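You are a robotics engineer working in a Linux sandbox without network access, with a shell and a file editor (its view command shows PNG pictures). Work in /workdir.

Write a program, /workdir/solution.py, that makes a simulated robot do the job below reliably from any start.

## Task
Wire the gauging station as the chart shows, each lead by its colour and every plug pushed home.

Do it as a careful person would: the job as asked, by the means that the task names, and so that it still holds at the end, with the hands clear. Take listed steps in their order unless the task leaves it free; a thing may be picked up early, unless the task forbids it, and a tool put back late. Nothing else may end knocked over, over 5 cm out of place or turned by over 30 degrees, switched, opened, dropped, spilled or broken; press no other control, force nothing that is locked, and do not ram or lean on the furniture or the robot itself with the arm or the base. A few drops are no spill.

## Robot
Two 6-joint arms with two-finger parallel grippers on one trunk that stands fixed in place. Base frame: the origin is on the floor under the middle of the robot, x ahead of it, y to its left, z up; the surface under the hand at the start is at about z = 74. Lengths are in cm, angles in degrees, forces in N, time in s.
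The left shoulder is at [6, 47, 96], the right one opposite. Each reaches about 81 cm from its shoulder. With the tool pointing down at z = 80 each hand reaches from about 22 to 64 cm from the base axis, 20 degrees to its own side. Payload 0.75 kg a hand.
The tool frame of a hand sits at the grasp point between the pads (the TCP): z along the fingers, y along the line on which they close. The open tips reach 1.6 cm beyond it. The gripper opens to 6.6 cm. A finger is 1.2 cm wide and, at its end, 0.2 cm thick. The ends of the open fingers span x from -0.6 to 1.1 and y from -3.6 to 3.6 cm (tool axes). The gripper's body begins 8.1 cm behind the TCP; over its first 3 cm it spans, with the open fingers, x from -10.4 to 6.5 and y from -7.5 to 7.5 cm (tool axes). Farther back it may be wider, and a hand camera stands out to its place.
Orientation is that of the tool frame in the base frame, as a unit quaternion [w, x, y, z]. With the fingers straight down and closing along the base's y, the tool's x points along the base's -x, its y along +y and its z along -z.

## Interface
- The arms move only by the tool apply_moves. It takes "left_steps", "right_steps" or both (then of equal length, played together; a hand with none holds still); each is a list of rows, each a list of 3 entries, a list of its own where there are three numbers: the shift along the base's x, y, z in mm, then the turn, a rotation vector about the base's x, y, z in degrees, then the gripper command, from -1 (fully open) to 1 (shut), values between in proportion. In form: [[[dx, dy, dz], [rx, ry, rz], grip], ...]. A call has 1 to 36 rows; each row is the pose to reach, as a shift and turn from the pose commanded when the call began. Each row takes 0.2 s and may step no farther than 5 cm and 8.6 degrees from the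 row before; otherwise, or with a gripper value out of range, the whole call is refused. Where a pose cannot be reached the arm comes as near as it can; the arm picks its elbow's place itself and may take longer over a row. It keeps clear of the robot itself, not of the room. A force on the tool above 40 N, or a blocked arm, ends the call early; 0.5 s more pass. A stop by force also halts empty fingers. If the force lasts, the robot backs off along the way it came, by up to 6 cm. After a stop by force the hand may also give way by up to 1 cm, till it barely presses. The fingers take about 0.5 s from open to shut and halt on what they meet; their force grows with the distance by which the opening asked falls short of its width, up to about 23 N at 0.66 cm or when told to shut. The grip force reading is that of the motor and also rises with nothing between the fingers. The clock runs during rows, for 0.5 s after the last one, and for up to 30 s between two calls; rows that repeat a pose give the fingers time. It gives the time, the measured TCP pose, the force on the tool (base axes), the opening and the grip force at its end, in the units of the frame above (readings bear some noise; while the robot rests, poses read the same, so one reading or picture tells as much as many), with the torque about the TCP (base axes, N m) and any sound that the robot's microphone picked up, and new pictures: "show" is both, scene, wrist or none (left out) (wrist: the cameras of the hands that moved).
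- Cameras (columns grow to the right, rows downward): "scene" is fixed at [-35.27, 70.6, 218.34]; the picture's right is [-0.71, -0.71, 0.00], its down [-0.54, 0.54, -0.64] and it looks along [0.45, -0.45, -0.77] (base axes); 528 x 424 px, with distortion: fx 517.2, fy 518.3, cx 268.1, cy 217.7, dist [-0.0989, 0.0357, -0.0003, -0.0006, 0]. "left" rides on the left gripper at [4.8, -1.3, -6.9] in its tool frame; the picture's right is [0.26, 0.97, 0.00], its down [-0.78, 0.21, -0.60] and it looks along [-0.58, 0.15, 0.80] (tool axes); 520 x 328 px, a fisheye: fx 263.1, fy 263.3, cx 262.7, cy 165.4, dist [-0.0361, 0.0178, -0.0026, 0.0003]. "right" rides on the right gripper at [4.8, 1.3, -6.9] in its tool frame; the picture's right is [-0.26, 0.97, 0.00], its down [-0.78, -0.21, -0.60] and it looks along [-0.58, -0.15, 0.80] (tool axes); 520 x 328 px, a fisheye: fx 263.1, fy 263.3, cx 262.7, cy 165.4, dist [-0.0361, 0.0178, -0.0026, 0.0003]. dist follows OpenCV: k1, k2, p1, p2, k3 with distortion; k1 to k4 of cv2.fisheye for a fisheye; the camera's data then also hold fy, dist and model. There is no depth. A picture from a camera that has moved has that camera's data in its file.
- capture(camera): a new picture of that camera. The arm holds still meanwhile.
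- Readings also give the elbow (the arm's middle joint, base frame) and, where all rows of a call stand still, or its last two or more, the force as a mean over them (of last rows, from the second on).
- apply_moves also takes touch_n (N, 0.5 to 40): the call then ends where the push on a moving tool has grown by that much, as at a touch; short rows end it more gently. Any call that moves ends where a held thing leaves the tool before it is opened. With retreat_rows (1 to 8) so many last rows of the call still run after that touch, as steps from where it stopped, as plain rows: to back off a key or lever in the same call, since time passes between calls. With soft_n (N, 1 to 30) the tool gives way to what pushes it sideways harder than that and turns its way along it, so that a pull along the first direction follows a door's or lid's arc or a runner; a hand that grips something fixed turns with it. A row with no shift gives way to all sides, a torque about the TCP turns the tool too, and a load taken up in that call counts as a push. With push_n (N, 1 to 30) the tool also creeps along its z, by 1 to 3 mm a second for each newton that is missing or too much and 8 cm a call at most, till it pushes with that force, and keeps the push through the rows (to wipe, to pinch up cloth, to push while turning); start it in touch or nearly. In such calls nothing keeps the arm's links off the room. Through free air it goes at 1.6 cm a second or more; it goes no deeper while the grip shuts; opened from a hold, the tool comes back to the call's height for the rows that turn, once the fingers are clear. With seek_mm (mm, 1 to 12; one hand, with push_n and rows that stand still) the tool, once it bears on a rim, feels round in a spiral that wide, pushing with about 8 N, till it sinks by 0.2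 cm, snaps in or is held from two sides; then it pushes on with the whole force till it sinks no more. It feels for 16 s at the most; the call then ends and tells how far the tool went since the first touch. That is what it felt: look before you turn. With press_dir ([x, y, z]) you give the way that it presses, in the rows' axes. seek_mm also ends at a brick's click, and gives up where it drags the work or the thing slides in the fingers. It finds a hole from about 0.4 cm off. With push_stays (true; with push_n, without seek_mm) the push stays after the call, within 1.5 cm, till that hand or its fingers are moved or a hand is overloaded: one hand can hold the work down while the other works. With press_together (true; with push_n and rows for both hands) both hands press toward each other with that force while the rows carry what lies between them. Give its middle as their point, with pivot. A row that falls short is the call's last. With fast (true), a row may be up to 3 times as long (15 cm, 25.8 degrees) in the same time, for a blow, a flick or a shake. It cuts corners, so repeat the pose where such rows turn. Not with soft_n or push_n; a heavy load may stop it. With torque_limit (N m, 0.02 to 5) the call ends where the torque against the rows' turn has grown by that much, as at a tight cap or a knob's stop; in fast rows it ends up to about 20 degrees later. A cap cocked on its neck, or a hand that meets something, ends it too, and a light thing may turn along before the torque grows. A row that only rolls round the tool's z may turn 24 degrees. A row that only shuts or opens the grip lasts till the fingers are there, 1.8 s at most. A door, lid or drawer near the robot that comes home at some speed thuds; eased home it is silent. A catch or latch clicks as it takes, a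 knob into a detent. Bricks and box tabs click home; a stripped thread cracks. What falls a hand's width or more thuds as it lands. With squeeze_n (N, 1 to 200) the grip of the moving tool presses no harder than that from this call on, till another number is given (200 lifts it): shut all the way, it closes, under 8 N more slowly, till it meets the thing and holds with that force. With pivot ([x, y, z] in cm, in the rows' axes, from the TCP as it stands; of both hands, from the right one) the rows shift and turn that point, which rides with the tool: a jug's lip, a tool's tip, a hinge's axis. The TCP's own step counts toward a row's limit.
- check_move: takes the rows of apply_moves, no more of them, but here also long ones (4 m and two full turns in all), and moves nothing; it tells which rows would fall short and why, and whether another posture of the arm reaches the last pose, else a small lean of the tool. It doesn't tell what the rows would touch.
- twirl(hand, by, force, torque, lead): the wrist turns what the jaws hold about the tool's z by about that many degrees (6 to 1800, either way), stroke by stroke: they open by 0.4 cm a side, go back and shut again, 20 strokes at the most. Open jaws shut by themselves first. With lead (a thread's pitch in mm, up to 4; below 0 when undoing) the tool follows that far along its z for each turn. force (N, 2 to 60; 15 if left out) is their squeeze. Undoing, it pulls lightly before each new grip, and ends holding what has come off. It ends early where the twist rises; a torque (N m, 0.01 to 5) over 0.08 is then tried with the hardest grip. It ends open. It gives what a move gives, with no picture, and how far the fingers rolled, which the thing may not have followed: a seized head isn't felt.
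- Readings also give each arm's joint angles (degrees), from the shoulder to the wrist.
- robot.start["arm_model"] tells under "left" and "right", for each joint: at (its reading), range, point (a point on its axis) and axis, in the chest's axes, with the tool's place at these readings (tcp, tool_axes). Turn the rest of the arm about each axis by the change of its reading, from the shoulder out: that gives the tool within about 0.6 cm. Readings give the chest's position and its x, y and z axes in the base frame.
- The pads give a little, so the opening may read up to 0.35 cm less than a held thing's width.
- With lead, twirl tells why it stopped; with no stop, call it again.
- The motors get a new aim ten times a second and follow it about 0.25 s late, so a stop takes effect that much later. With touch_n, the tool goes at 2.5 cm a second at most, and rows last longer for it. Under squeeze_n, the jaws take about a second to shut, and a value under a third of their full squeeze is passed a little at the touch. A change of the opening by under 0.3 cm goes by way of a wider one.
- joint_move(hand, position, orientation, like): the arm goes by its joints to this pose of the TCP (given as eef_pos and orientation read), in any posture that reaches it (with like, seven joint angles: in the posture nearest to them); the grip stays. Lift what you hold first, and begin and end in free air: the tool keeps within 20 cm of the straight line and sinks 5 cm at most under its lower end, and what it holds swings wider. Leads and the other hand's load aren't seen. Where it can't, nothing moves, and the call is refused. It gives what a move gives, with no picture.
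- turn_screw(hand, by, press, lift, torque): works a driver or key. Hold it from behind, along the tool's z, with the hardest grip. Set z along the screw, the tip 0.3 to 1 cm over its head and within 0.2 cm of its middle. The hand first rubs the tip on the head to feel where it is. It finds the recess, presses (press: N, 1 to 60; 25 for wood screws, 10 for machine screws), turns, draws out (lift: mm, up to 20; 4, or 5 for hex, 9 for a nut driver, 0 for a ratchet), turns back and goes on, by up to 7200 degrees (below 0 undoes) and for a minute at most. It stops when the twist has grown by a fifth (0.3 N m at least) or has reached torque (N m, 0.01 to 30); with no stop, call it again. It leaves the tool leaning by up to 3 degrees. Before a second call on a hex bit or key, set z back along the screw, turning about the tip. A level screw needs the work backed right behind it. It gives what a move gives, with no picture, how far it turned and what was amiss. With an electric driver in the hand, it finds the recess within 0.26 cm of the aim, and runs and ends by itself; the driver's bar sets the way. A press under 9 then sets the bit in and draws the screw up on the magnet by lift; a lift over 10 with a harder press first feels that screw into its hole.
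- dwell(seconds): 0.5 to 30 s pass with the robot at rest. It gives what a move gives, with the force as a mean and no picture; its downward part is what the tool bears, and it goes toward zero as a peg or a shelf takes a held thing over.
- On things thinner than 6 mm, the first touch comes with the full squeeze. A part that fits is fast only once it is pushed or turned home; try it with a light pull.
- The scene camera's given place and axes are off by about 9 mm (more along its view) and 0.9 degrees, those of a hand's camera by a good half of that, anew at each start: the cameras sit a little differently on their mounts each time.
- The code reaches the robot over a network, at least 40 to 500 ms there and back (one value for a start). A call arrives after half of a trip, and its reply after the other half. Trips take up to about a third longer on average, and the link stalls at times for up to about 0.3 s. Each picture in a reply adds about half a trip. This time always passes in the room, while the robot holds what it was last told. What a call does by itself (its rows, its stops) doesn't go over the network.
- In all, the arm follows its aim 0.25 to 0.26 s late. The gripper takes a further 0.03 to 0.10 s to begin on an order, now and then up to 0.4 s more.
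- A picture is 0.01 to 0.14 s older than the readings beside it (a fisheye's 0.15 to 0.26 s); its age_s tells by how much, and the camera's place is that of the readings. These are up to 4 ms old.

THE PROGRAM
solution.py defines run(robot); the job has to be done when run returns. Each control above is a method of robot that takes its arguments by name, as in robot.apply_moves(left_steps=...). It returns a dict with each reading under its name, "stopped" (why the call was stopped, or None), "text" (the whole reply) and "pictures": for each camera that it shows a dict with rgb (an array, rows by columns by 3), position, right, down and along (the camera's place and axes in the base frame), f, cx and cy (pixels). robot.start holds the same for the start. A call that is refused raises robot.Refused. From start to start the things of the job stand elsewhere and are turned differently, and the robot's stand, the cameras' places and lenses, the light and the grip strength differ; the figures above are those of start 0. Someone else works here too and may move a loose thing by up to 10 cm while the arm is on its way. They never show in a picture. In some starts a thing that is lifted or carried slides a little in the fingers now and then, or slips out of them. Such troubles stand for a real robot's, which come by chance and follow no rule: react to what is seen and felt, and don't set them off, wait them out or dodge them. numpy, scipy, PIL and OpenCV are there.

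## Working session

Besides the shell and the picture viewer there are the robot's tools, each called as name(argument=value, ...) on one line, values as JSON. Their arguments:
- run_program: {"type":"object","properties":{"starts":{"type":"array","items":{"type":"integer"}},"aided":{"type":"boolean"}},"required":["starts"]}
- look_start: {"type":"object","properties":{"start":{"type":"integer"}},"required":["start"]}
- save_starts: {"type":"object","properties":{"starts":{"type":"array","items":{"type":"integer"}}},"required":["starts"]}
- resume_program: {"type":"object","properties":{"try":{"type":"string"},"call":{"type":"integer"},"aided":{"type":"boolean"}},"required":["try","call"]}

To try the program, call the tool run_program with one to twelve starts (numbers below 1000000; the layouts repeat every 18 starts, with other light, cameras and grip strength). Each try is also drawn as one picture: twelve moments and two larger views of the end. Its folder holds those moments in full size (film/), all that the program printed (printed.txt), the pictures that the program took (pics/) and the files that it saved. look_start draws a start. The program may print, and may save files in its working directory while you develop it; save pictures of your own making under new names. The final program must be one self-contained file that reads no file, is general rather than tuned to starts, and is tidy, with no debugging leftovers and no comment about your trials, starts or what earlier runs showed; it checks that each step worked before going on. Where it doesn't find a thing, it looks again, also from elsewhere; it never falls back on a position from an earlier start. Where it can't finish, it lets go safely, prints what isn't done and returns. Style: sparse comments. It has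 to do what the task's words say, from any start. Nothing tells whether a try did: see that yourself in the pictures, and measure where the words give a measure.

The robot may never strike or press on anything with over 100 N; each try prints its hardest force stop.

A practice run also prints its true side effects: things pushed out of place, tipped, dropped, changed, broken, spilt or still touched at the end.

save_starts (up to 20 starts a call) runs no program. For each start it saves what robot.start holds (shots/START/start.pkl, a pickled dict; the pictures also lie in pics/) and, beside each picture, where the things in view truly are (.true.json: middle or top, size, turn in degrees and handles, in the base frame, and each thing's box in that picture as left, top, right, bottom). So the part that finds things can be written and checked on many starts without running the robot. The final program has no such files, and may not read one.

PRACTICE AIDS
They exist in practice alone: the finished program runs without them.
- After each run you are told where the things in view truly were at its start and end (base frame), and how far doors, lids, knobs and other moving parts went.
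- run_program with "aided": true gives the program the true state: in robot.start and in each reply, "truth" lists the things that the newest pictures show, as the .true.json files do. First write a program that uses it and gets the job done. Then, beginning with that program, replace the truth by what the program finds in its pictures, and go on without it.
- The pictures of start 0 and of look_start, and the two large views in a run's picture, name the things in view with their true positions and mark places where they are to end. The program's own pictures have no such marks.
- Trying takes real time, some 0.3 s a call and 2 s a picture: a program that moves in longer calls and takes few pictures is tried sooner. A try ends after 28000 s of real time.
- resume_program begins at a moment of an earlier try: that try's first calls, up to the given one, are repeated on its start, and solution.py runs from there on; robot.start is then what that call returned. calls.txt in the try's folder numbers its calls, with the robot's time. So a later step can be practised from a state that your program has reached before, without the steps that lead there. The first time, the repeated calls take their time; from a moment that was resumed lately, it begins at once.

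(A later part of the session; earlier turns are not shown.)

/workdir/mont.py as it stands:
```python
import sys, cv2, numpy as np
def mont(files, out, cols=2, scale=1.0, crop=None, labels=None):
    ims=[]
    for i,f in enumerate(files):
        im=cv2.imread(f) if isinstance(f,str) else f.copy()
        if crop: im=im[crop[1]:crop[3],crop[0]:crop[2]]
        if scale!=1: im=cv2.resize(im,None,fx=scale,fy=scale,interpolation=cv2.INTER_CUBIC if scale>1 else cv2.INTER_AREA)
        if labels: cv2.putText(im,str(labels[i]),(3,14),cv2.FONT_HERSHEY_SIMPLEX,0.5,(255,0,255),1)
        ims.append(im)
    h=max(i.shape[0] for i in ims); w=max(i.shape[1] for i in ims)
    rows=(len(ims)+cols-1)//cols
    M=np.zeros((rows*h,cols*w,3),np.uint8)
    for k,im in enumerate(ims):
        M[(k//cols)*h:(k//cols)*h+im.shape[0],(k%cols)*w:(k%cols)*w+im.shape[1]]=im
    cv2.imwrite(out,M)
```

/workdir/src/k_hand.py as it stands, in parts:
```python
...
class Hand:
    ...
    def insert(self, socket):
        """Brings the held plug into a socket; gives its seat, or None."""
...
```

```bash
cd /workdir && cat dev/hook2.py dev/ev.py dev/show.py dev/lib.py; ls runs; ls runs/013_start0
```

```text
import pickle, time, traceback
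np.set_printoptions(precision=2, suppress=True, linewidth=200)
LOG = []; EV = []
class Spy:
    def __init__(s, robot): s.r, s.start, s.Refused = robot, robot.start, robot.Refused; s.n = 0; s.last = robot.start; Spy.me = s
    def __getattr__(s, name):
        def call(**kw):
            r = getattr(s.r, name)(**kw); s.n += 1
            LOG.append((name, kw, r)); s.last = r
            if r.get('stopped') and 'it sank' not in r['stopped']: note('STOP', r['stopped'][:110])
            for h in re.findall(r'^heard: (.*)', r['text'], re.MULTILINE): note('heard', h)
            return r
        return call
def note(*a): EV.append(f'{Spy.me.n:3d} ' + ' '.join(f'{x:.2f}' if isinstance(x, (float, np.floating)) else str(x) for x in a))
def wrap(cls, name, after=None, before=None):
    f = getattr(cls, name)
    def g(self, *a, **k):
        if before: before(self, *a, **k)
        r = f(self, *a, **k)
        if after: after(self, r, *a, **k)
        return r
    setattr(cls, name, g)
def true_near(colour, est):
    T = [t for t in Spy.me.last.get('truth', []) if t['name'] == colour + ' plug']
    t = min(T, key=lambda t: np.linalg.norm(t['centre'] - est), default=None)
    return t and (t['centre'], t['tilt'])
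def rel(hand, seat):
    p = hand.held.carried(*hand.arm.pose); return (p.pos + PIN_TIP * p.axis - seat.target[0]) @ seat.target[1]
def instrument():
    wrap(Job, 'step', before=lambda j, p, s, g, d: note('STEP', p.colour, s[1], p.pos, round(heading(p.axis)), f'm{p.merit:.1f}', g.hand, g.pitch, g.roll, g.skew, 'direct' if d else 'DETOUR', 'try', j.tries[s]))
    wrap(Job, 'overview', lambda j, r, st: note(' overview', STANDS.index(st), ' '.join(f'{p.colour[0]}{p.merit:.1f}' for p in r)))
    wrap(Job, 'closer_look', lambda j, r, h, p: note(' hover', *((r.pos - p.pos, round(heading(r.axis) - heading(p.axis)), r.score, r.merit) if r else ('NOT SEEN',))))
    wrap(Hand, 'take', lambda h, r, p, g: note(' take', 'ok' if r else 'FAILED', h.arm.pose[0] - g.pose(p)[0], 'w', h.arm.width, 'tip', g.tip_height))
    def mh(h, v): h.was = h.held
    wrap(Hand, 'measure_held', lambda h, r, v: note(' held', 'ok' if r else 'FAILED', (h.held.pos - h.was.pos) @ h.was.frame, np.degrees(turn_of(h.was.frame.T @ h.held.frame)).round(), h.held.score), mh)
    wrap(Hand, 'line_up', lambda h, r, s: note(' ring', *((r.target[0] - h.station.socket(s)[0], 'roll', r.roll) if r else ('NO SEAT',))))
    wrap(Hand, 'push_home', lambda h, r, s, **k: note(' pushed', 'ok' if r else 'FAILED', rel(h, s), true_near(h.held.colour, s.target[0])), lambda h, s, **k: note(' front', rel(h, s), true_near(h.held.colour, s.target[0])))
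    wrap(Hand, 'lay_down', lambda h, r, s: note(' LAID', h.arm.pose[0]))
    wrap(Hand, 'stand_out', lambda h, r, s: note(' out', s.held.colour, r, true_near(s.held.colour, s.target[0])))
    wrap(Hand, 'push_again', lambda h, r, s, o: note(' AGAIN', r))
def run(robot):
    robot = Spy(robot); instrument()
    try:
        body = Body(robot)
        first = [body.arms[h].view(robot.start['pictures'][h]) for h in HANDS]
        station, views = find_station(body)
        front = list(views); views += first
        calibrate(body, station, views)
        wiring = read_wiring(body, station, front[:4])
        pickle.dump((station.boxes, {h: (a.offsets, a.mount) for h, a in body.arms.items()}), open('cal.pkl', 'wb'))
        job = Job(body, station, wiring)
        try: job.finish()
        except Unfinished as e: note('UNFINISHED', e); print(e)
        job.clear_hands()
    except Exception: print(traceback.format_exc()[-500:]); note(traceback.format_exc())
    open('events.txt', 'w').write('\n'.join(EV) + '\n')
    pickle.dump((robot.start, LOG), open('log.pkl', 'wb'))
"""compact digest of events: one line per step"""
import sys,re,glob
for d in sys.argv[1:]:
    L=open(d+'/events.txt').read().split('\n'); out=[]; cur=None
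    for l in L:
        m=re.match(r'\s*(\d+) +(\w+) ?(.*)',l)
        if not m: continue
        n,k,r=m.groups()
        if k=='STEP':
            if cur: out.append(cur)
            p=r.split(); mm=re.match(r'(\w+) (\w+) \[(.*?)\] (-?\d+) m(\S+) (\w+) (\S+) (\S+) (\S+) (\w+) try (\d+)',r); c,s,pos,h,me,hand,pi,ro,sk,di,t=mm.groups(); x,y,z=map(float,pos.split())
            cur=f'{n} {c[0]}{s[:3]} ({x:.0f},{y:.0f},{h}) {hand[0]}{pi}/{ro}'+(f'/{sk} DETOUR' if di!='direct' else '')
        elif cur is None: cur=''
        elif k=='take':
            w=re.search(r'w (\S+) tip (\S+)',r).groups()
            if w!=('1.40','0.35') or 'FAILED' in r: cur+=f' take{"FAIL" if "FAILED" in r else ""} w{w[0]}'+('^' if float(w[1])>0.5 else '')
        elif k=='hover':
            if 'NOT' in r: cur+=' NOTSEEN'
        elif k=='held':
            if 'FAILED' in r: cur+=' HELDFAIL'
            else:
                v=[float(x) for x in re.sub(r'[\[\]]',' ',r).split()[1:]]
                cur+=f' h({v[0]:.1f},{v[2]:.1f},{v[4]:.0f})' if abs(v[0])>.5 or abs(v[2])>.4 or abs(v[4])>6 else ' h'
        elif k=='ring':
            if 'NO' in r: cur+=' NOSEAT'
        elif k=='front':
            v=[float(x) for x in re.search(r'\[(.*?)\]',r).group(1).split()]
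            if max(abs(v[1]),abs(v[2]))>0.17: cur+=f' f({v[1]:.2f},{v[2]:.2f})'
        elif k=='pushed':
            v=[float(x) for x in re.search(r'\[(.*?)\]',r).group(1).split()]; t=re.search(r'\(\[([\d.]+),.*\], (\d+)',r)
            cur+=f' {"ok" if "ok" in r else "MISS"}{v[0]:.1f}'+(f'[{t.group(1)},{t.group(2)}]' if t and (not t.group(1).endswith('.1') or abs(int(t.group(2))-90)>1) else '')
        elif k=='heard': cur+=' '+('s' if r=='snap' else r.upper())
        elif k=='STOP': cur+=' !' if 'force on the tool' in r else ' STOP:'+r[25:70]
        elif k=='overview':
            if r[0]!='0': cur+=' o'+r[0]
        elif k=='out':
            p=r.split(); t=re.search(r'\(\[([\d.]+),.*\], (\d+)',r)
            if not cur.startswith('OUT'): out.append(cur); cur='OUT'
            cur+=f' {p[0][0]}{p[1]}'+(f'[{t.group(1)},{t.group(2)}]' if t and (not t.group(1).endswith('.1') or abs(int(t.group(2))-90)>1) else '')
        else: cur+=f' {k}'+('' if k=='LAID' else ' '+r[:70])
    out.append(cur or ''); print('==',d); print('\n'.join(o for o in out if o))
import sys,glob,os
sys.path.insert(0,'/workdir')
from mont import mont
d='/workdir/runs/'+sys.argv[1]; fs=[]; lab=[]
sc=float(os.environ.get('S',1))
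for c in sys.argv[2:]:
    f=sorted(glob.glob(d+'/pics/*.png'))
    import pickle
    fs.append(c)
import pickle,cv2
S,L=pickle.load(open(d+'/log.pkl','rb'))
ims=[]
for c in map(int,sys.argv[2:]):
    while L[c-1][0]!='capture': c+=1
    ims.append(list(L[c-1][2]['pictures'].values())[0]['rgb'][::-1,::-1,::-1].copy()); lab.append(c)
mont(ims,'/workdir/v/a.png',int(os.environ.get('C',3)),sc,labels=lab)
import sys, glob, pickle, json, time
sys.path.insert(0,'/workdir'); sys.path.insert(0,'/workdir/dev')
from mont import mont
for f in sorted(glob.glob('/workdir/src/*.py')): exec(compile(open(f).read(), f, 'exec'))
from cam0 import plugs_truth
import kin0
np.set_printoptions(precision=2,suppress=True,linewidth=200)
def draw_plug(im, view, p, s=1, col=(255,0,255)):
    m,px,n,b=plug_outline(view,p.pos,p.frame)
    for q in px: im[int(np.clip((q[1]+.5)*s,0,im.shape[0]-1)),int(np.clip((q[0]+.5)*s,0,im.shape[1]-1))]=col
def big(view,s=1):
    return cv2.resize(view.rgb[...,::-1].astype(np.uint8),None,fx=s,fy=s,interpolation=cv2.INTER_CUBIC)
def all_truth(st):
    T={}
    for c in ['scene','left','right']:
        for t in json.load(open(f'/workdir/shots/{st}/pics/000_{c}.true.json'))['things']: T[(t['name'],tuple(t['centre']))]=t
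    return plugs_truth(list(T.values()))
def crop(im,c,s,w=40,h=30):
    x,y=int(c[0]*s),int(c[1]*s); P=cv2.copyMakeBorder(im,h*s,h*s,w*s,w*s,cv2.BORDER_CONSTANT)
    x=np.clip(x,0,im.shape[1]); y=np.clip(y,0,im.shape[0])
    return P[y:y+2*h*s,x:x+2*w*s].copy()
def load_run(d):
    """arms (calibrated), station, list of views with .truth"""
    S,L=pickle.load(open(d+'/log.pkl','rb')); boxes,cal=pickle.load(open(d+'/cal.pkl','rb'))
    arms={h:Arm(h,S) for h in HANDS}
    for h,a in arms.items(): a.offsets,a.mount=cal[h]; a.mount_fits=[0]*9
    V=[]
    for k,(n,kw,r) in enumerate(L):
        if n=='capture':
            h=kw['camera']; v=arms[h].view(r['pictures'][h]); v.truth=r.get('truth'); v.call=k+1; v.width=arms[h].width; v.tool=arms[h].pose; V.append(v)
        elif 'left_eef_pos' in r:
            for a in arms.values(): a.read(r)
    return arms,Station(boxes),V
002_start7
003_start0
004_start0
005_start0
006_start0
007_start0
007_start14
007_start4
007_start8
008_start0
009_start4
010_start12
011_start1
011_start10
011_start11
011_start13
011_start15
011_start16
011_start2
011_start3
011_start5
011_start6
011_start7
011_start9
012_start1
013_start0
013_start10
013_start13
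013_start15
013_start17
013_start3
013_start5
013_start7
cal.pkl
calls.txt
events.txt
film
film.png
log.pkl
pics
printed.txt
solution.py
```

```bash
cd /workdir && python3 dev/ev.py runs/013_start{0,5,10,13,15,17}
```

```text
== runs/013_start0
18 yB (32,19,128) l20/21 take w1.56^ h s ok1.0
40 y3 (45,-15,-67) r24/14 take w1.44 h f(-0.07,-0.18) s ! ok0.9
57 gKEY (34,-23,-133) r20/-21 take w1.40^ h(0.4,0.5,-4) s ok1.0
79 gKEY (41,-3,74) r20/0 take w1.60 h h POP f(-0.86,-0.33) ! MISS1.2[49.2,68] h(-1.1,0.1,17) NOSEAT LAID
102 gKEY (41,-9,47) r20/-7 h h h ! ! MISS0.9[49.8,94] h(-0.0,0.1,-8) NOSEAT LAID
127 gKEY (40,-8,44) r20/-7 h h h ! ! MISS0.9[49.8,95] h(-0.1,0.1,-10) NOSEAT LAID
152 wDAT (39,-38,-91) r20/0 h s ok1.1 o1
172 wPRI (35,-7,103) r24/0 h s ! ok1.1
189 bC (30,24,85) l20/0 h s ! ok0.9
206 b1 (29,-6,-110) l24/7 h f(-0.08,0.18) ! MISS-0.1[49.1,87] h s ! ok1.0
229 gKEY (38,-7,69) r20/7 take w1.44 LAID
241 rA (34,29,94) l20/0 h NOSEAT LAID
255 r2 (36,-10,-66) r24/7 h h h f(-0.18,0.02) s ! ok0.9
276 rA (42,28,32) l24/0 h s ok1.0
293 gKEY (42,-7,54) r20/7 h h h ! ! MISS0.9[49.8,92] h(-0.0,0.0,-7) NOSEAT LAID
318 gKEY (42,-10,32) r20/-7 h h f(-0.12,-0.27) ! MISS0.1[49.1,87] h h h ! MISS0.3[49.2,79] h h h ! MISS0.1[49.1,87] LAID
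359 gKEY (42,-11,24) r20/-7 LAID o1 o2 o3 o4 o5 o6 UNFINISHED no loose plug is left that can be taken
== runs/013_start5
 o1
21 wDAT (43,-35,-71) r20/14 take w1.39 h s ok0.8
39 wPRI (37,-8,64) r20/0 take w1.39 h s ok0.7
56 yB (41,26,89) l20/-7 take w1.39 h s ok0.9
73 y3 (41,-15,-69) r28/14 take w1.39 h ! MISS0.1[44.3,97] h(-0.1,0.1,-10) NOSEAT LAID
93 y3 (37,-7,-2) r24/0 take w1.39 h s ! ok0.8
110 rA (32,15,101) l20/14 take w1.39 h(-0.1,0.5,-4) NOSEAT LAID
125 r2 (35,-10,-72) r24/7 take w1.39 h s ! ok0.8
142 rA (35,28,51) l24/0 take w1.39 h s ok1.1 o1
162 bC (24,16,85) l20/7 takeFAIL w2.68
171 gKEY (36,-25,-74) r24/0 take w1.39 h s ok0.8
188 gKEY (28,-5,96) r24/7 take w1.41 h s ! ok0.8
205 b1 (22,-17,-93) r24/-14 take w1.41 h ! s ! ok0.9 o1
226 bC (23,23,97) l20/14 take w1.39 h f(0.14,-0.41) s ok0.9[45.1,88]
OUT r0.08 y0.22 b0.20 b0.28 r0.16 y0.30 g0.26 w0.33 g0.23 w0.38 ! MISS0.4[45.0,95] AGAIN False o1 o2 o3 o4 o5 o6 UNFINISHED no loose plug is left that can be taken
== runs/013_start10
18 wDAT (46,-45,-93) r20/14 take w1.39 h s ok1.0
35 wPRI (48,-9,68) r20/-28 take w1.47 h NOSEAT LAID
49 wPRI (42,-17,24) r20/-7 take w1.39 h s ! ok0.9
66 y3 (45,-13,-89) r24/21 take w1.61 h s ! ok0.9
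83 yB (46,31,71) l24/-7 take w1.39 h f(0.22,-0.12) s ! ok1.0
100 rA (35,19,102) l20/7 take w1.39 h s ok1.0
118 r2 (40,-10,-80) r20/7 h(-0.6,-0.3,-1) NOSEAT LAID o1
135 r2 (43,-6,-42) r24/7 take w1.39 HELDFAIL NOSEAT LAID o1
153 r2 (43,-5,-52) r24/14 h(0.3,-0.6,-1) STOP:and): the held thing left the tool; the comma ! MISS2.2[49.7,94] o1
175 gKEY (35,-27,-86) r20/0 take w1.38 h s ok1.0 o1
196 gKEY (31,-6,103) r24/0 take w1.39 h s ! ok1.0 o1 o2
219 bC (41,26,65) l24/0 take w1.38 h h s ! ok1.0 o1
241 b1 (37,-10,-96) l28/14 take w1.39 h STOP:nd): the arm was blocked; the commanded pose  MISS-0.0[49.1,87] h h STOP:nd): the arm was blocked; the commanded pose  MISS-0.1[49.1,87] h ! MISS0.1[49.3,90] LAID o1
277 b1 (42,2,-24) l24/0 take w1.39 h f(0.05,-0.23) s ! ok1.0 o1 o2 o3 o4 o5 o6 UNFINISHED no loose plug is left that can be taken
== runs/013_start13
18 yB (51,27,90) l20/-14 take w1.50 h s ! ok0.9
35 y3 (53,-15,-63) r28/21 take w1.48 h h ! s ! ok1.1
54 gKEY (53,-34,-87) r20/14 take w1.39 h h s ! ok1.2
73 gKEY (44,-2,88) r24/-7 h h POP h ! s ! ok1.1
94 wDAT (46,-33,-88) r20/0 take w1.38 h h s ok1.1
113 wPRI (44,-9,80) r24/0 take w1.39 h s ! ok1.1
130 rA (44,31,87) l20/0 take w1.38 h s ok1.1
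147 r2 (42,-9,-85) r20/14 take w1.38 h h ! s ! ok1.0
166 bC (34,12,89) l20/0 take w1.39 h s ! ok1.0[55.0,88]
183 b1 (34,-6,-113) l28/7 h f(0.11,-0.38) ! MISS0.2[54.2,90] h ! s ! ok1.1
OUT r-0.04 yNone[54.0,90] b0.07[55.0,89] b0.07 r0.11 y0.24[55.0,91] g0.09 w0.07 g-0.08 w0.04 o1
229 yB (54,16,14) l28/-14 o1
238 yB (54,16,16) l36/-14 o1
247 yB (54,16,15) l40/-14 o1 o2
259 yB (54,16,22) l24/-14/-20 DETOUR o1
268 yB (54,16,15) l28/-14 o1
277 yB (54,16,14) l40/-14 o1 o2 o3 o4 o5 o6 UNFINISHED no loose plug is left that can be taken
== runs/013_start15
18 wDAT (41,-33,-94) r20/0 h f(-0.18,-0.02) s ok0.7 ! o1
38 yB (35,15,105) l20/7 take w1.44 h s ok1.0 o1
59 y3 (44,-17,-73) r24/7 take w1.44 h s ! ok0.8
77 wPRI (35,-8,98) r20/0 h s ok0.8
94 rA (42,20,85) l20/0 take w1.60 h(0.2,-0.7,-4) s ok1.0
111 r2 (38,-11,-91) r20/7 take w1.41 h h h ! ! MISS1.0[49.9,95] h(-0.0,0.1,-11) NOSEAT LAID
136 r2 (43,-5,-30) r24/7 take w1.41 h ! MISS-0.2[49.1,86] h s ! ok0.7
159 b1 (40,-6,-86) l28/7 take w1.41 h ! MISS-0.0[49.1,86] h s ! ok0.9
182 bC (37,26,91) l24/0 h s ok0.9
199 gKEY (35,-34,-90) r20/0 h s ok0.7[50.0,94]
216 gKEY (33,-6,96) r20/0 h h s ! ok0.7
OUT r0.07 y0.25[50.0,92] b0.19 b0.12 r0.34 y0.33 g0.17 w0.36 ! MISS0.6[50.1,92] AGAIN False g0.38[50.0,93] ! MISS0.8[50.0,93] AGAIN False w0.42 ! MISS0.7[50.0,93] AGAIN False o1 o2 o3 o4 o5 o6 UNFINISHED no loose plug is left that can be taken
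== runs/013_start17
18 wDAT (38,-40,-97) r20/0 take w1.41 h s ok0.9
36 wPRI (43,-9,70) r20/-21 take w1.41 h s ok0.9
53 yB (40,17,70) l24/0 take w1.39 h s ok1.0
70 y3 (37,-20,-85) r24/0 take w1.41 h(-0.1,-0.3,10) h f(-0.21,0.03) s ok1.1
89 rA (34,30,84) l20/0 take w1.39 h s ok1.1
106 r2 (37,-10,-76) r20/7 take w1.41 h s ! ok1.0
123 gKEY (33,-24,-83) r24/0 take w1.41 h s ok1.0
140 gKEY (28,-6,102) r24/7 take w1.43 h s ! ok1.0
157 bC (25,17,93) l20/7 take w1.41 h s ok1.0
174 b1 (26,-7,-110) l24/0 take w1.41 h ! s ! ok0.9
OUT r-0.04 y0.15 b0.09 b0.08 r0.01 y0.08 g0.06 w0.16 g0.12 w0.14
```

View /workdir/runs/013_start17/film.png

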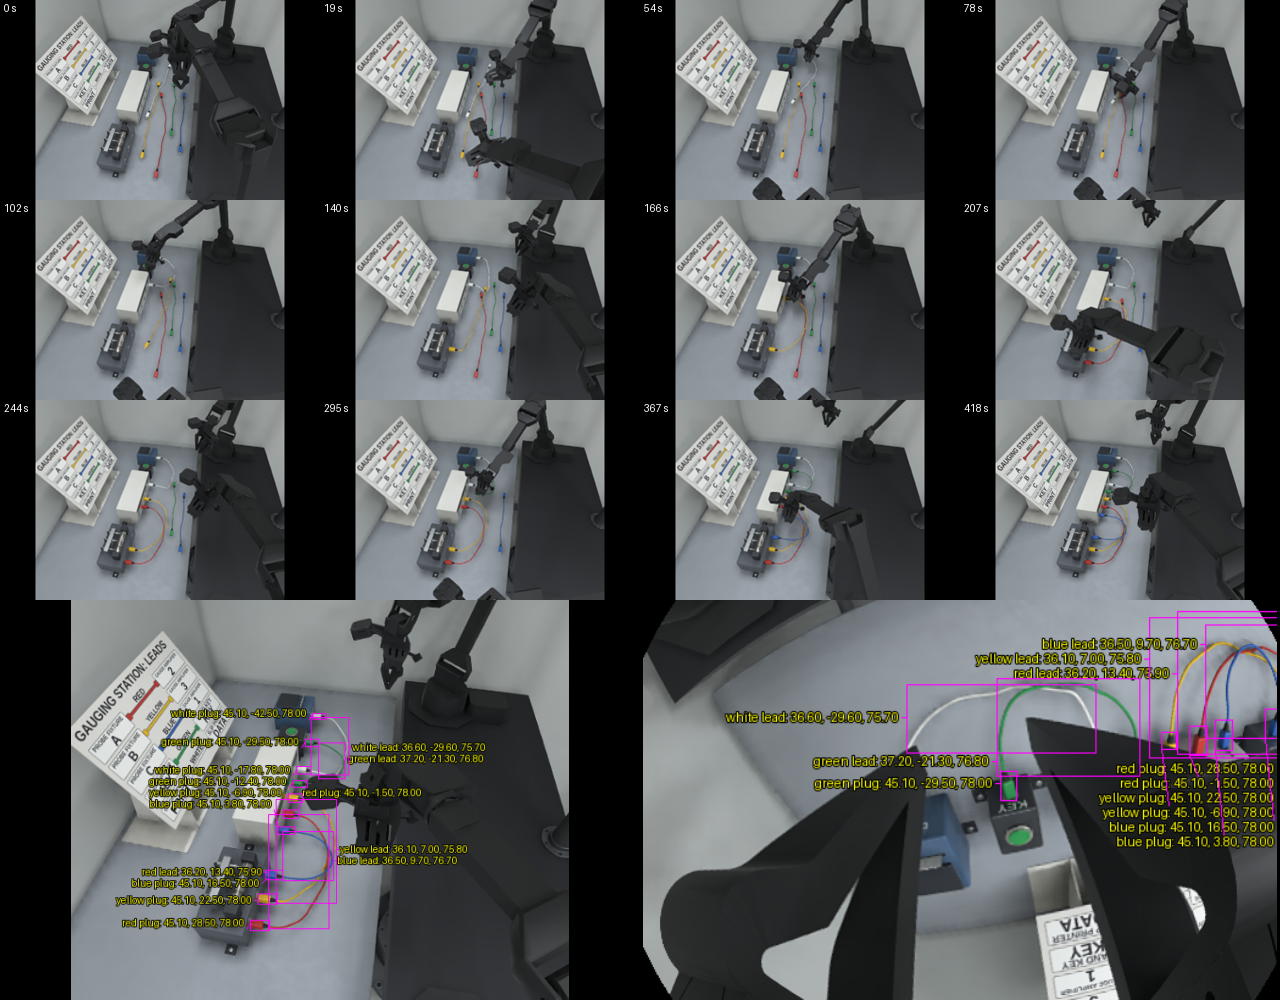

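```bash
cd /workdir && cat > dev/show2.py <<'E'
import sys,os,pickle,cv2
sys.path.insert(0,'/workdir')
from mont import mont
ims=[];lab=[];cache={}
for a in sys.argv[1:]:
    d,cs=a.split(':')
    if d not in cache: cache={d:pickle.load(open('/workdir/runs/'+d+'/log.pkl','rb'))}
    S,L=cache[d]
    for c in map(int,cs.split(',')):
        while L[c-1][0]!='capture': c+=1
        ims.append(list(L[c-1][2]['pictures'].values())[0]['rgb'][::-1,::-1,::-1].copy()); lab.append(d[4:].replace('start','s')+':'+str(c))
mont(ims,'/workdir/v/a.png',int(os.environ.get('C',3)),float(os.environ.get('S',1)),labels=lab)
E
cat mont.py; S=1 python3 dev/show2.py 013_start0:19,41,58,80 013_start10:36,67 013_start13:19,36,74 013_start15:39,60,95
```

```text
import sys, cv2, numpy as np
def mont(files, out, cols=2, scale=1.0, crop=None, labels=None):
    ims=[]
    for i,f in enumerate(files):
        im=cv2.imread(f) if isinstance(f,str) else f.copy()
        if crop: im=im[crop[1]:crop[3],crop[0]:crop[2]]
        if scale!=1: im=cv2.resize(im,None,fx=scale,fy=scale,interpolation=cv2.INTER_CUBIC if scale>1 else cv2.INTER_AREA)
        if labels: cv2.putText(im,str(labels[i]),(3,14),cv2.FONT_HERSHEY_SIMPLEX,0.5,(255,0,255),1)
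        ims.append(im)
    h=max(i.shape[0] for i in ims); w=max(i.shape[1] for i in ims)
    rows=(len(ims)+cols-1)//cols
    M=np.zeros((rows*h,cols*w,3),np.uint8)
    for k,im in enumerate(ims):
        M[(k//cols)*h:(k//cols)*h+im.shape[0],(k%cols)*w:(k%cols)*w+im.shape[1]]=im
    cv2.imwrite(out,M)
```

View /workdir/v/a.png

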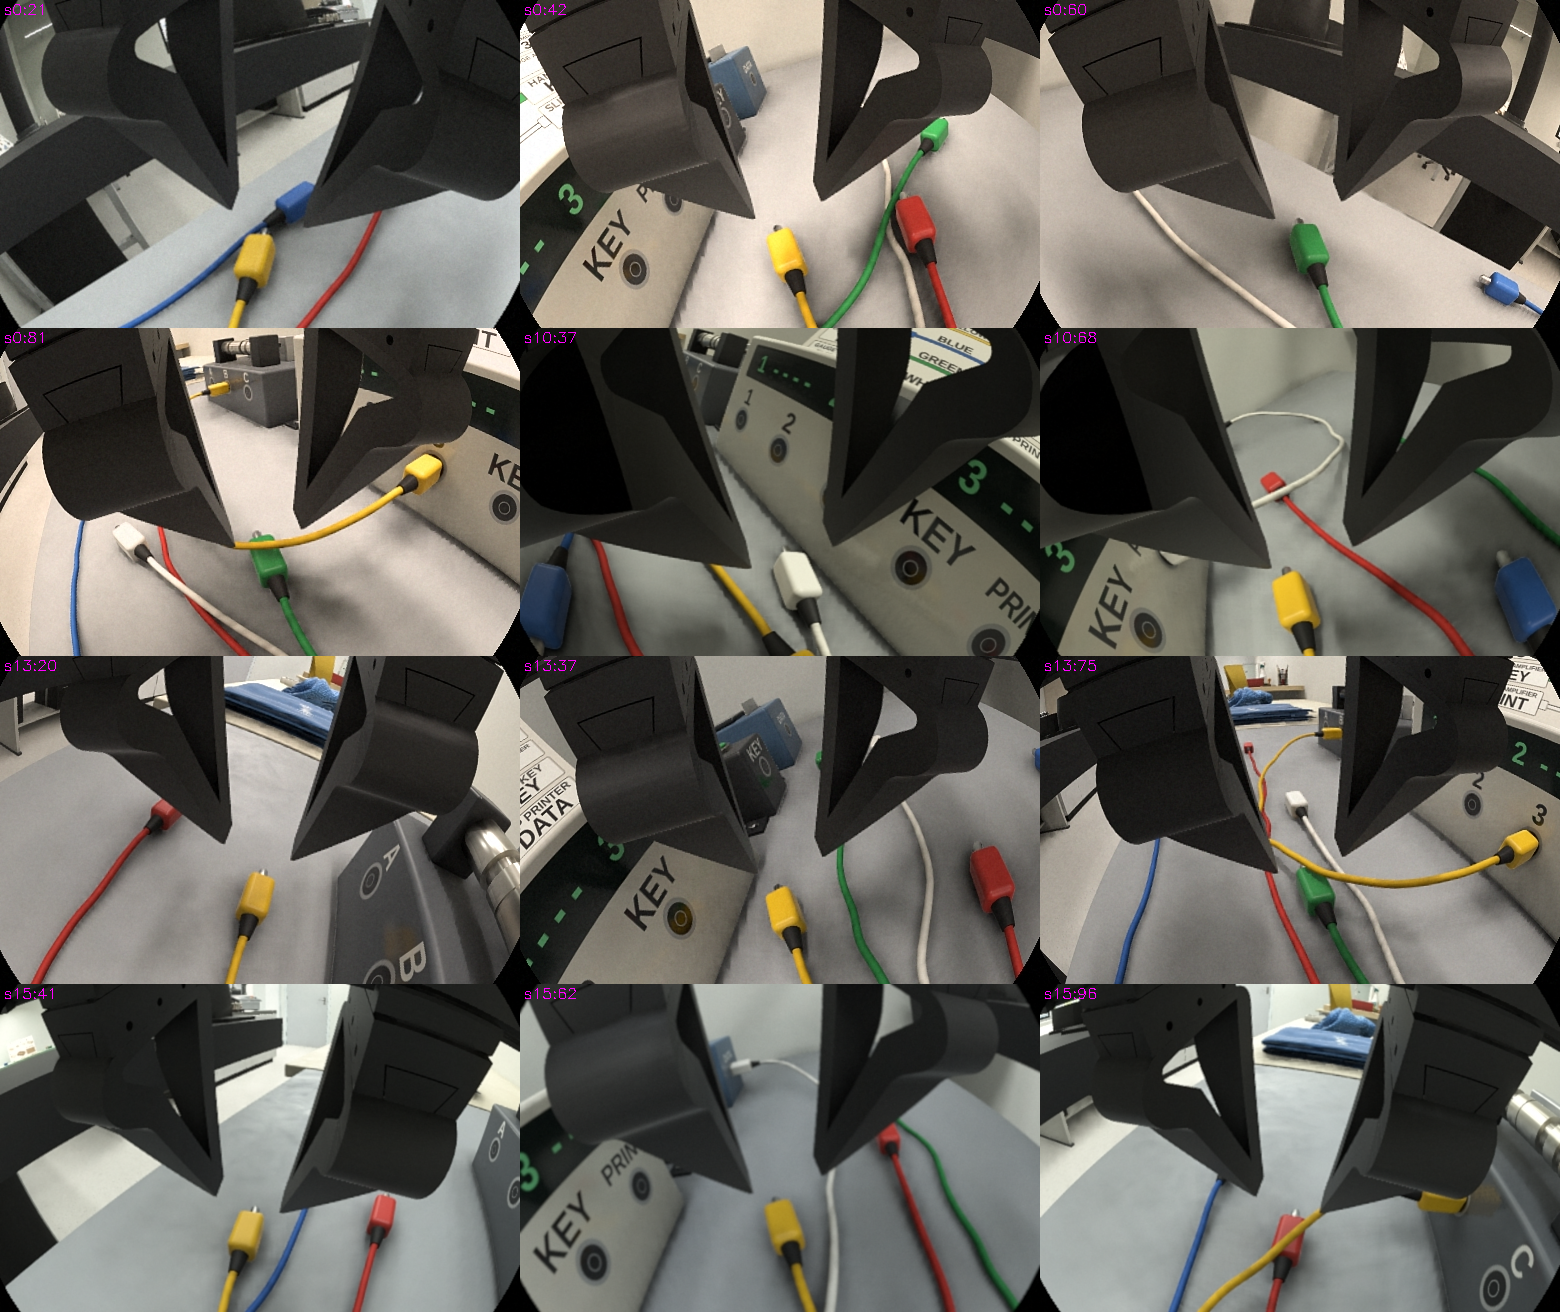

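```bash
cd /workdir && grep -h -A14 "STEP blue 1" runs/013_start10/events.txt | head -24; grep -h -A12 "STEP blue 1" runs/013_start15/events.txt; grep -h -A12 "STEP red 2" runs/013_start15/events.txt; grep -h -A12 "STEP yellow 3" runs/013_start5/events.txt | head -13
```

```text
241 STEP blue 1 [ 37.46 -10.15  74.69] -96 m2.7 left 28 14 0 direct try 0
243  hover [ 0.07 -0.04  0.02] -2 0.96 2.67
246  take ok [ 0.23 -0.23  0.11] w 1.39 tip 0.35
248  held ok [-0.14  0.03  0.2 ] [-0. -1.  0.] 0.79
248  ring [ 0.06  0.04 -0.07] roll -6
251  front [-0.32 -0.12  0.05] ([48.8, 3.6, 78.1], 90)
252 STOP stopped in row 2 (left hand): the arm was blocked; the commanded pose is now the measured one
252  pushed FAILED [-0.01 -1.2  -0.35] ([49.1, 2.8, 77.8], 87)
254  held ok [ 0.01  0.01 -0.01] [ 0.  0. -0.] 0.82
256  held ok [-0.01 -0.    0.01] [0. 0. 0.] 0.81
256  ring [ 0.11 -0.03  0.1 ] roll -6
259  front [-0.29 -0.06  0.02] ([48.9, 3.6, 78.2], 90)
260 STOP stopped in row 2 (left hand): the arm was blocked; the commanded pose is now the measured one
260  pushed FAILED [-0.08 -1.15 -0.41] ([49.1, 2.8, 77.9], 87)
262  held ok [-0.  0. -0.] [ 0.  0. -0.] 0.81
--
277 STEP blue 1 [41.67  2.46 74.67] -24 m2.6 left 24 0 0 direct try 1
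279  hover [ 0.3  -0.14 -0.  ] 3 0.90 2.74
282  take ok [ 0.24 -0.01  0.07] w 1.39 tip 0.35
284  held ok [-0.15  0.03 -0.05] [-1.  1.  1.] 0.80
284  ring [ 0.05  0.04 -0.06] roll -6
287  front [-0.38  0.05 -0.23] ([48.8, 3.7, 77.8], 90)
288 heard snap
289 STOP stopped in row 4 (left hand): the force on the tool passed its limit at 40 N (the readings are from after the 
159 STEP blue 1 [40.   -6.11 74.56] -86 m2.4 left 28 7 0 direct try 0
161  hover [-0.08 -0.4   0.06] 0 0.89 2.73
164  take ok [ 0.09 -0.13 -0.09] w 1.41 tip 0.35
166  held ok [-0.    0.04  0.1 ] [-1. -0. -0.] 0.78
166  ring [ 0.09  0.08 -0.1 ] roll -6
169  front [-0.38 -0.08 -0.14] ([48.8, 3.7, 78.0], 90)
170 STOP stopped in row 2 (left hand): the force on the tool passed its limit at 40 N (the readings are from after the 
170  pushed FAILED [-0.02 -1.17 -0.57] ([49.1, 2.7, 77.7], 86)
172  held ok [ 0.03  0.01 -0.02] [-0. -0.  1.] 0.78
172  ring [ 0.13  0.06 -0.1 ] roll -6
175  front [-0.31 -0.    0.06] ([48.8, 3.7, 78.2], 89)
176 heard snap
177 STOP stopped in row 4 (left hand): the force on the tool passed its limit at 40 N (the readings are from after the 
111 STEP red 2 [ 38.15 -11.18  74.63] -91 m2.8 right 20 7 0 direct try 0
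113  hover [-0.17  0.13 -0.08] -1 0.99 2.78
116  take ok [0.1  0.18 0.06] w 1.41 tip 0.35
118  held ok [ 0.28 -0.06 -0.03] [-0. -1.  0.] 0.80
120  held ok [0.02 0.01 0.  ] [-1. -1.  0.] 0.78
122  held ok [-0.01 -0.02 -0.01] [ 0.  1. -1.] 0.81
122  ring [0. 0. 0.] roll 12
125  front [-0.32  0.05  0.07] ([48.6, -1.6, 78.4], 89)
126 STOP stopped in row 2 (right hand): the force on the tool passed its limit at 40 N (the readings are from after the
127 STOP stopped in row 4 (right hand): the force on the tool passed its limit at 40 N (the readings are from after the
127  pushed FAILED [ 1.02  0.23 -0.73] ([49.9, -1.4, 77.8], 95)
129  held ok [-0.04  0.01  0.08] [  1. -11.   1.] 0.78
129  ring NO SEAT
--
136 STEP red 2 [43.03 -5.23 74.53] -30 m2.6 right 24 7 0 direct try 1
138  hover [ 0.03 -0.32  0.11] 2 0.98 2.76
141  take ok [0.1  0.16 0.19] w 1.41 tip 0.35
143  held ok [-0.01 -0.04 -0.09] [ 1.  5. -1.] 0.79
143  ring [ 0.38  0.1  -0.23] roll 12
146  front [-0.27  0.08 -0.09] ([49.0, -1.5, 77.9], 90)
147 STOP stopped in row 2 (right hand): the force on the tool passed its limit at 40 N (the readings are from after the
147  pushed FAILED [-0.18  1.37 -0.69] ([49.1, -0.5, 77.5], 86)
149  held ok [-0.02 -0.01 -0.  ] [-0.  0.  1.] 0.80
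149  ring [ 0.44  0.1  -0.19] roll 12
152  front [-0.28 -0.01 -0.14] ([49.1, -1.6, 77.9], 90)
153 heard snap
154 STOP stopped in row 4 (right hand): the force on the tool passed its limit at 40 N (the readings are from after the
 73 STEP yellow 3 [ 40.91 -14.93  74.59] -69 m2.6 right 28 14 0 direct try 0
 75  hover [ 0.11 -0.31 -0.03] -1 0.99 2.84
 78  take ok [0.04 0.06 0.02] w 1.39 tip 0.35
 80  held ok [-0.02 -0.05  0.29] [-0. -5.  0.] 0.82
 80  ring [ 0.27  0.11 -0.12] roll 0
 83  front [-0.38  0.   -0.12] ([43.8, -6.9, 77.9], 89)
 84 STOP stopped in row 2 (right hand): the force on the tool passed its limit at 40 N (the readings are from after the
 84  pushed FAILED [ 0.12  0.15 -0.56] ([44.3, -6.8, 77.6], 97)
 86  held ok [-0.1   0.    0.05] [  0. -10.  -1.] 0.83
 86  ring NO SEAT
 88  LAID [37.01 -6.42 75.92]
 93  overview 0 g2.6 b2.6 r2.6 y2.3 r2.8 y2.5 g2.5 r2.3 b2.0 g1.9
 93 STEP yellow 3 [37.21 -6.84 74.6 ] -2 m2.5 right 24 0 0 direct try 1
```

```bash
cd /workdir && S=1 python3 dev/show2.py 013_start0:212,218 013_start10:248,254 013_start13:189,195 013_start15:121,143,149,166,172 013_start5:80
```

```text
(no output)
```

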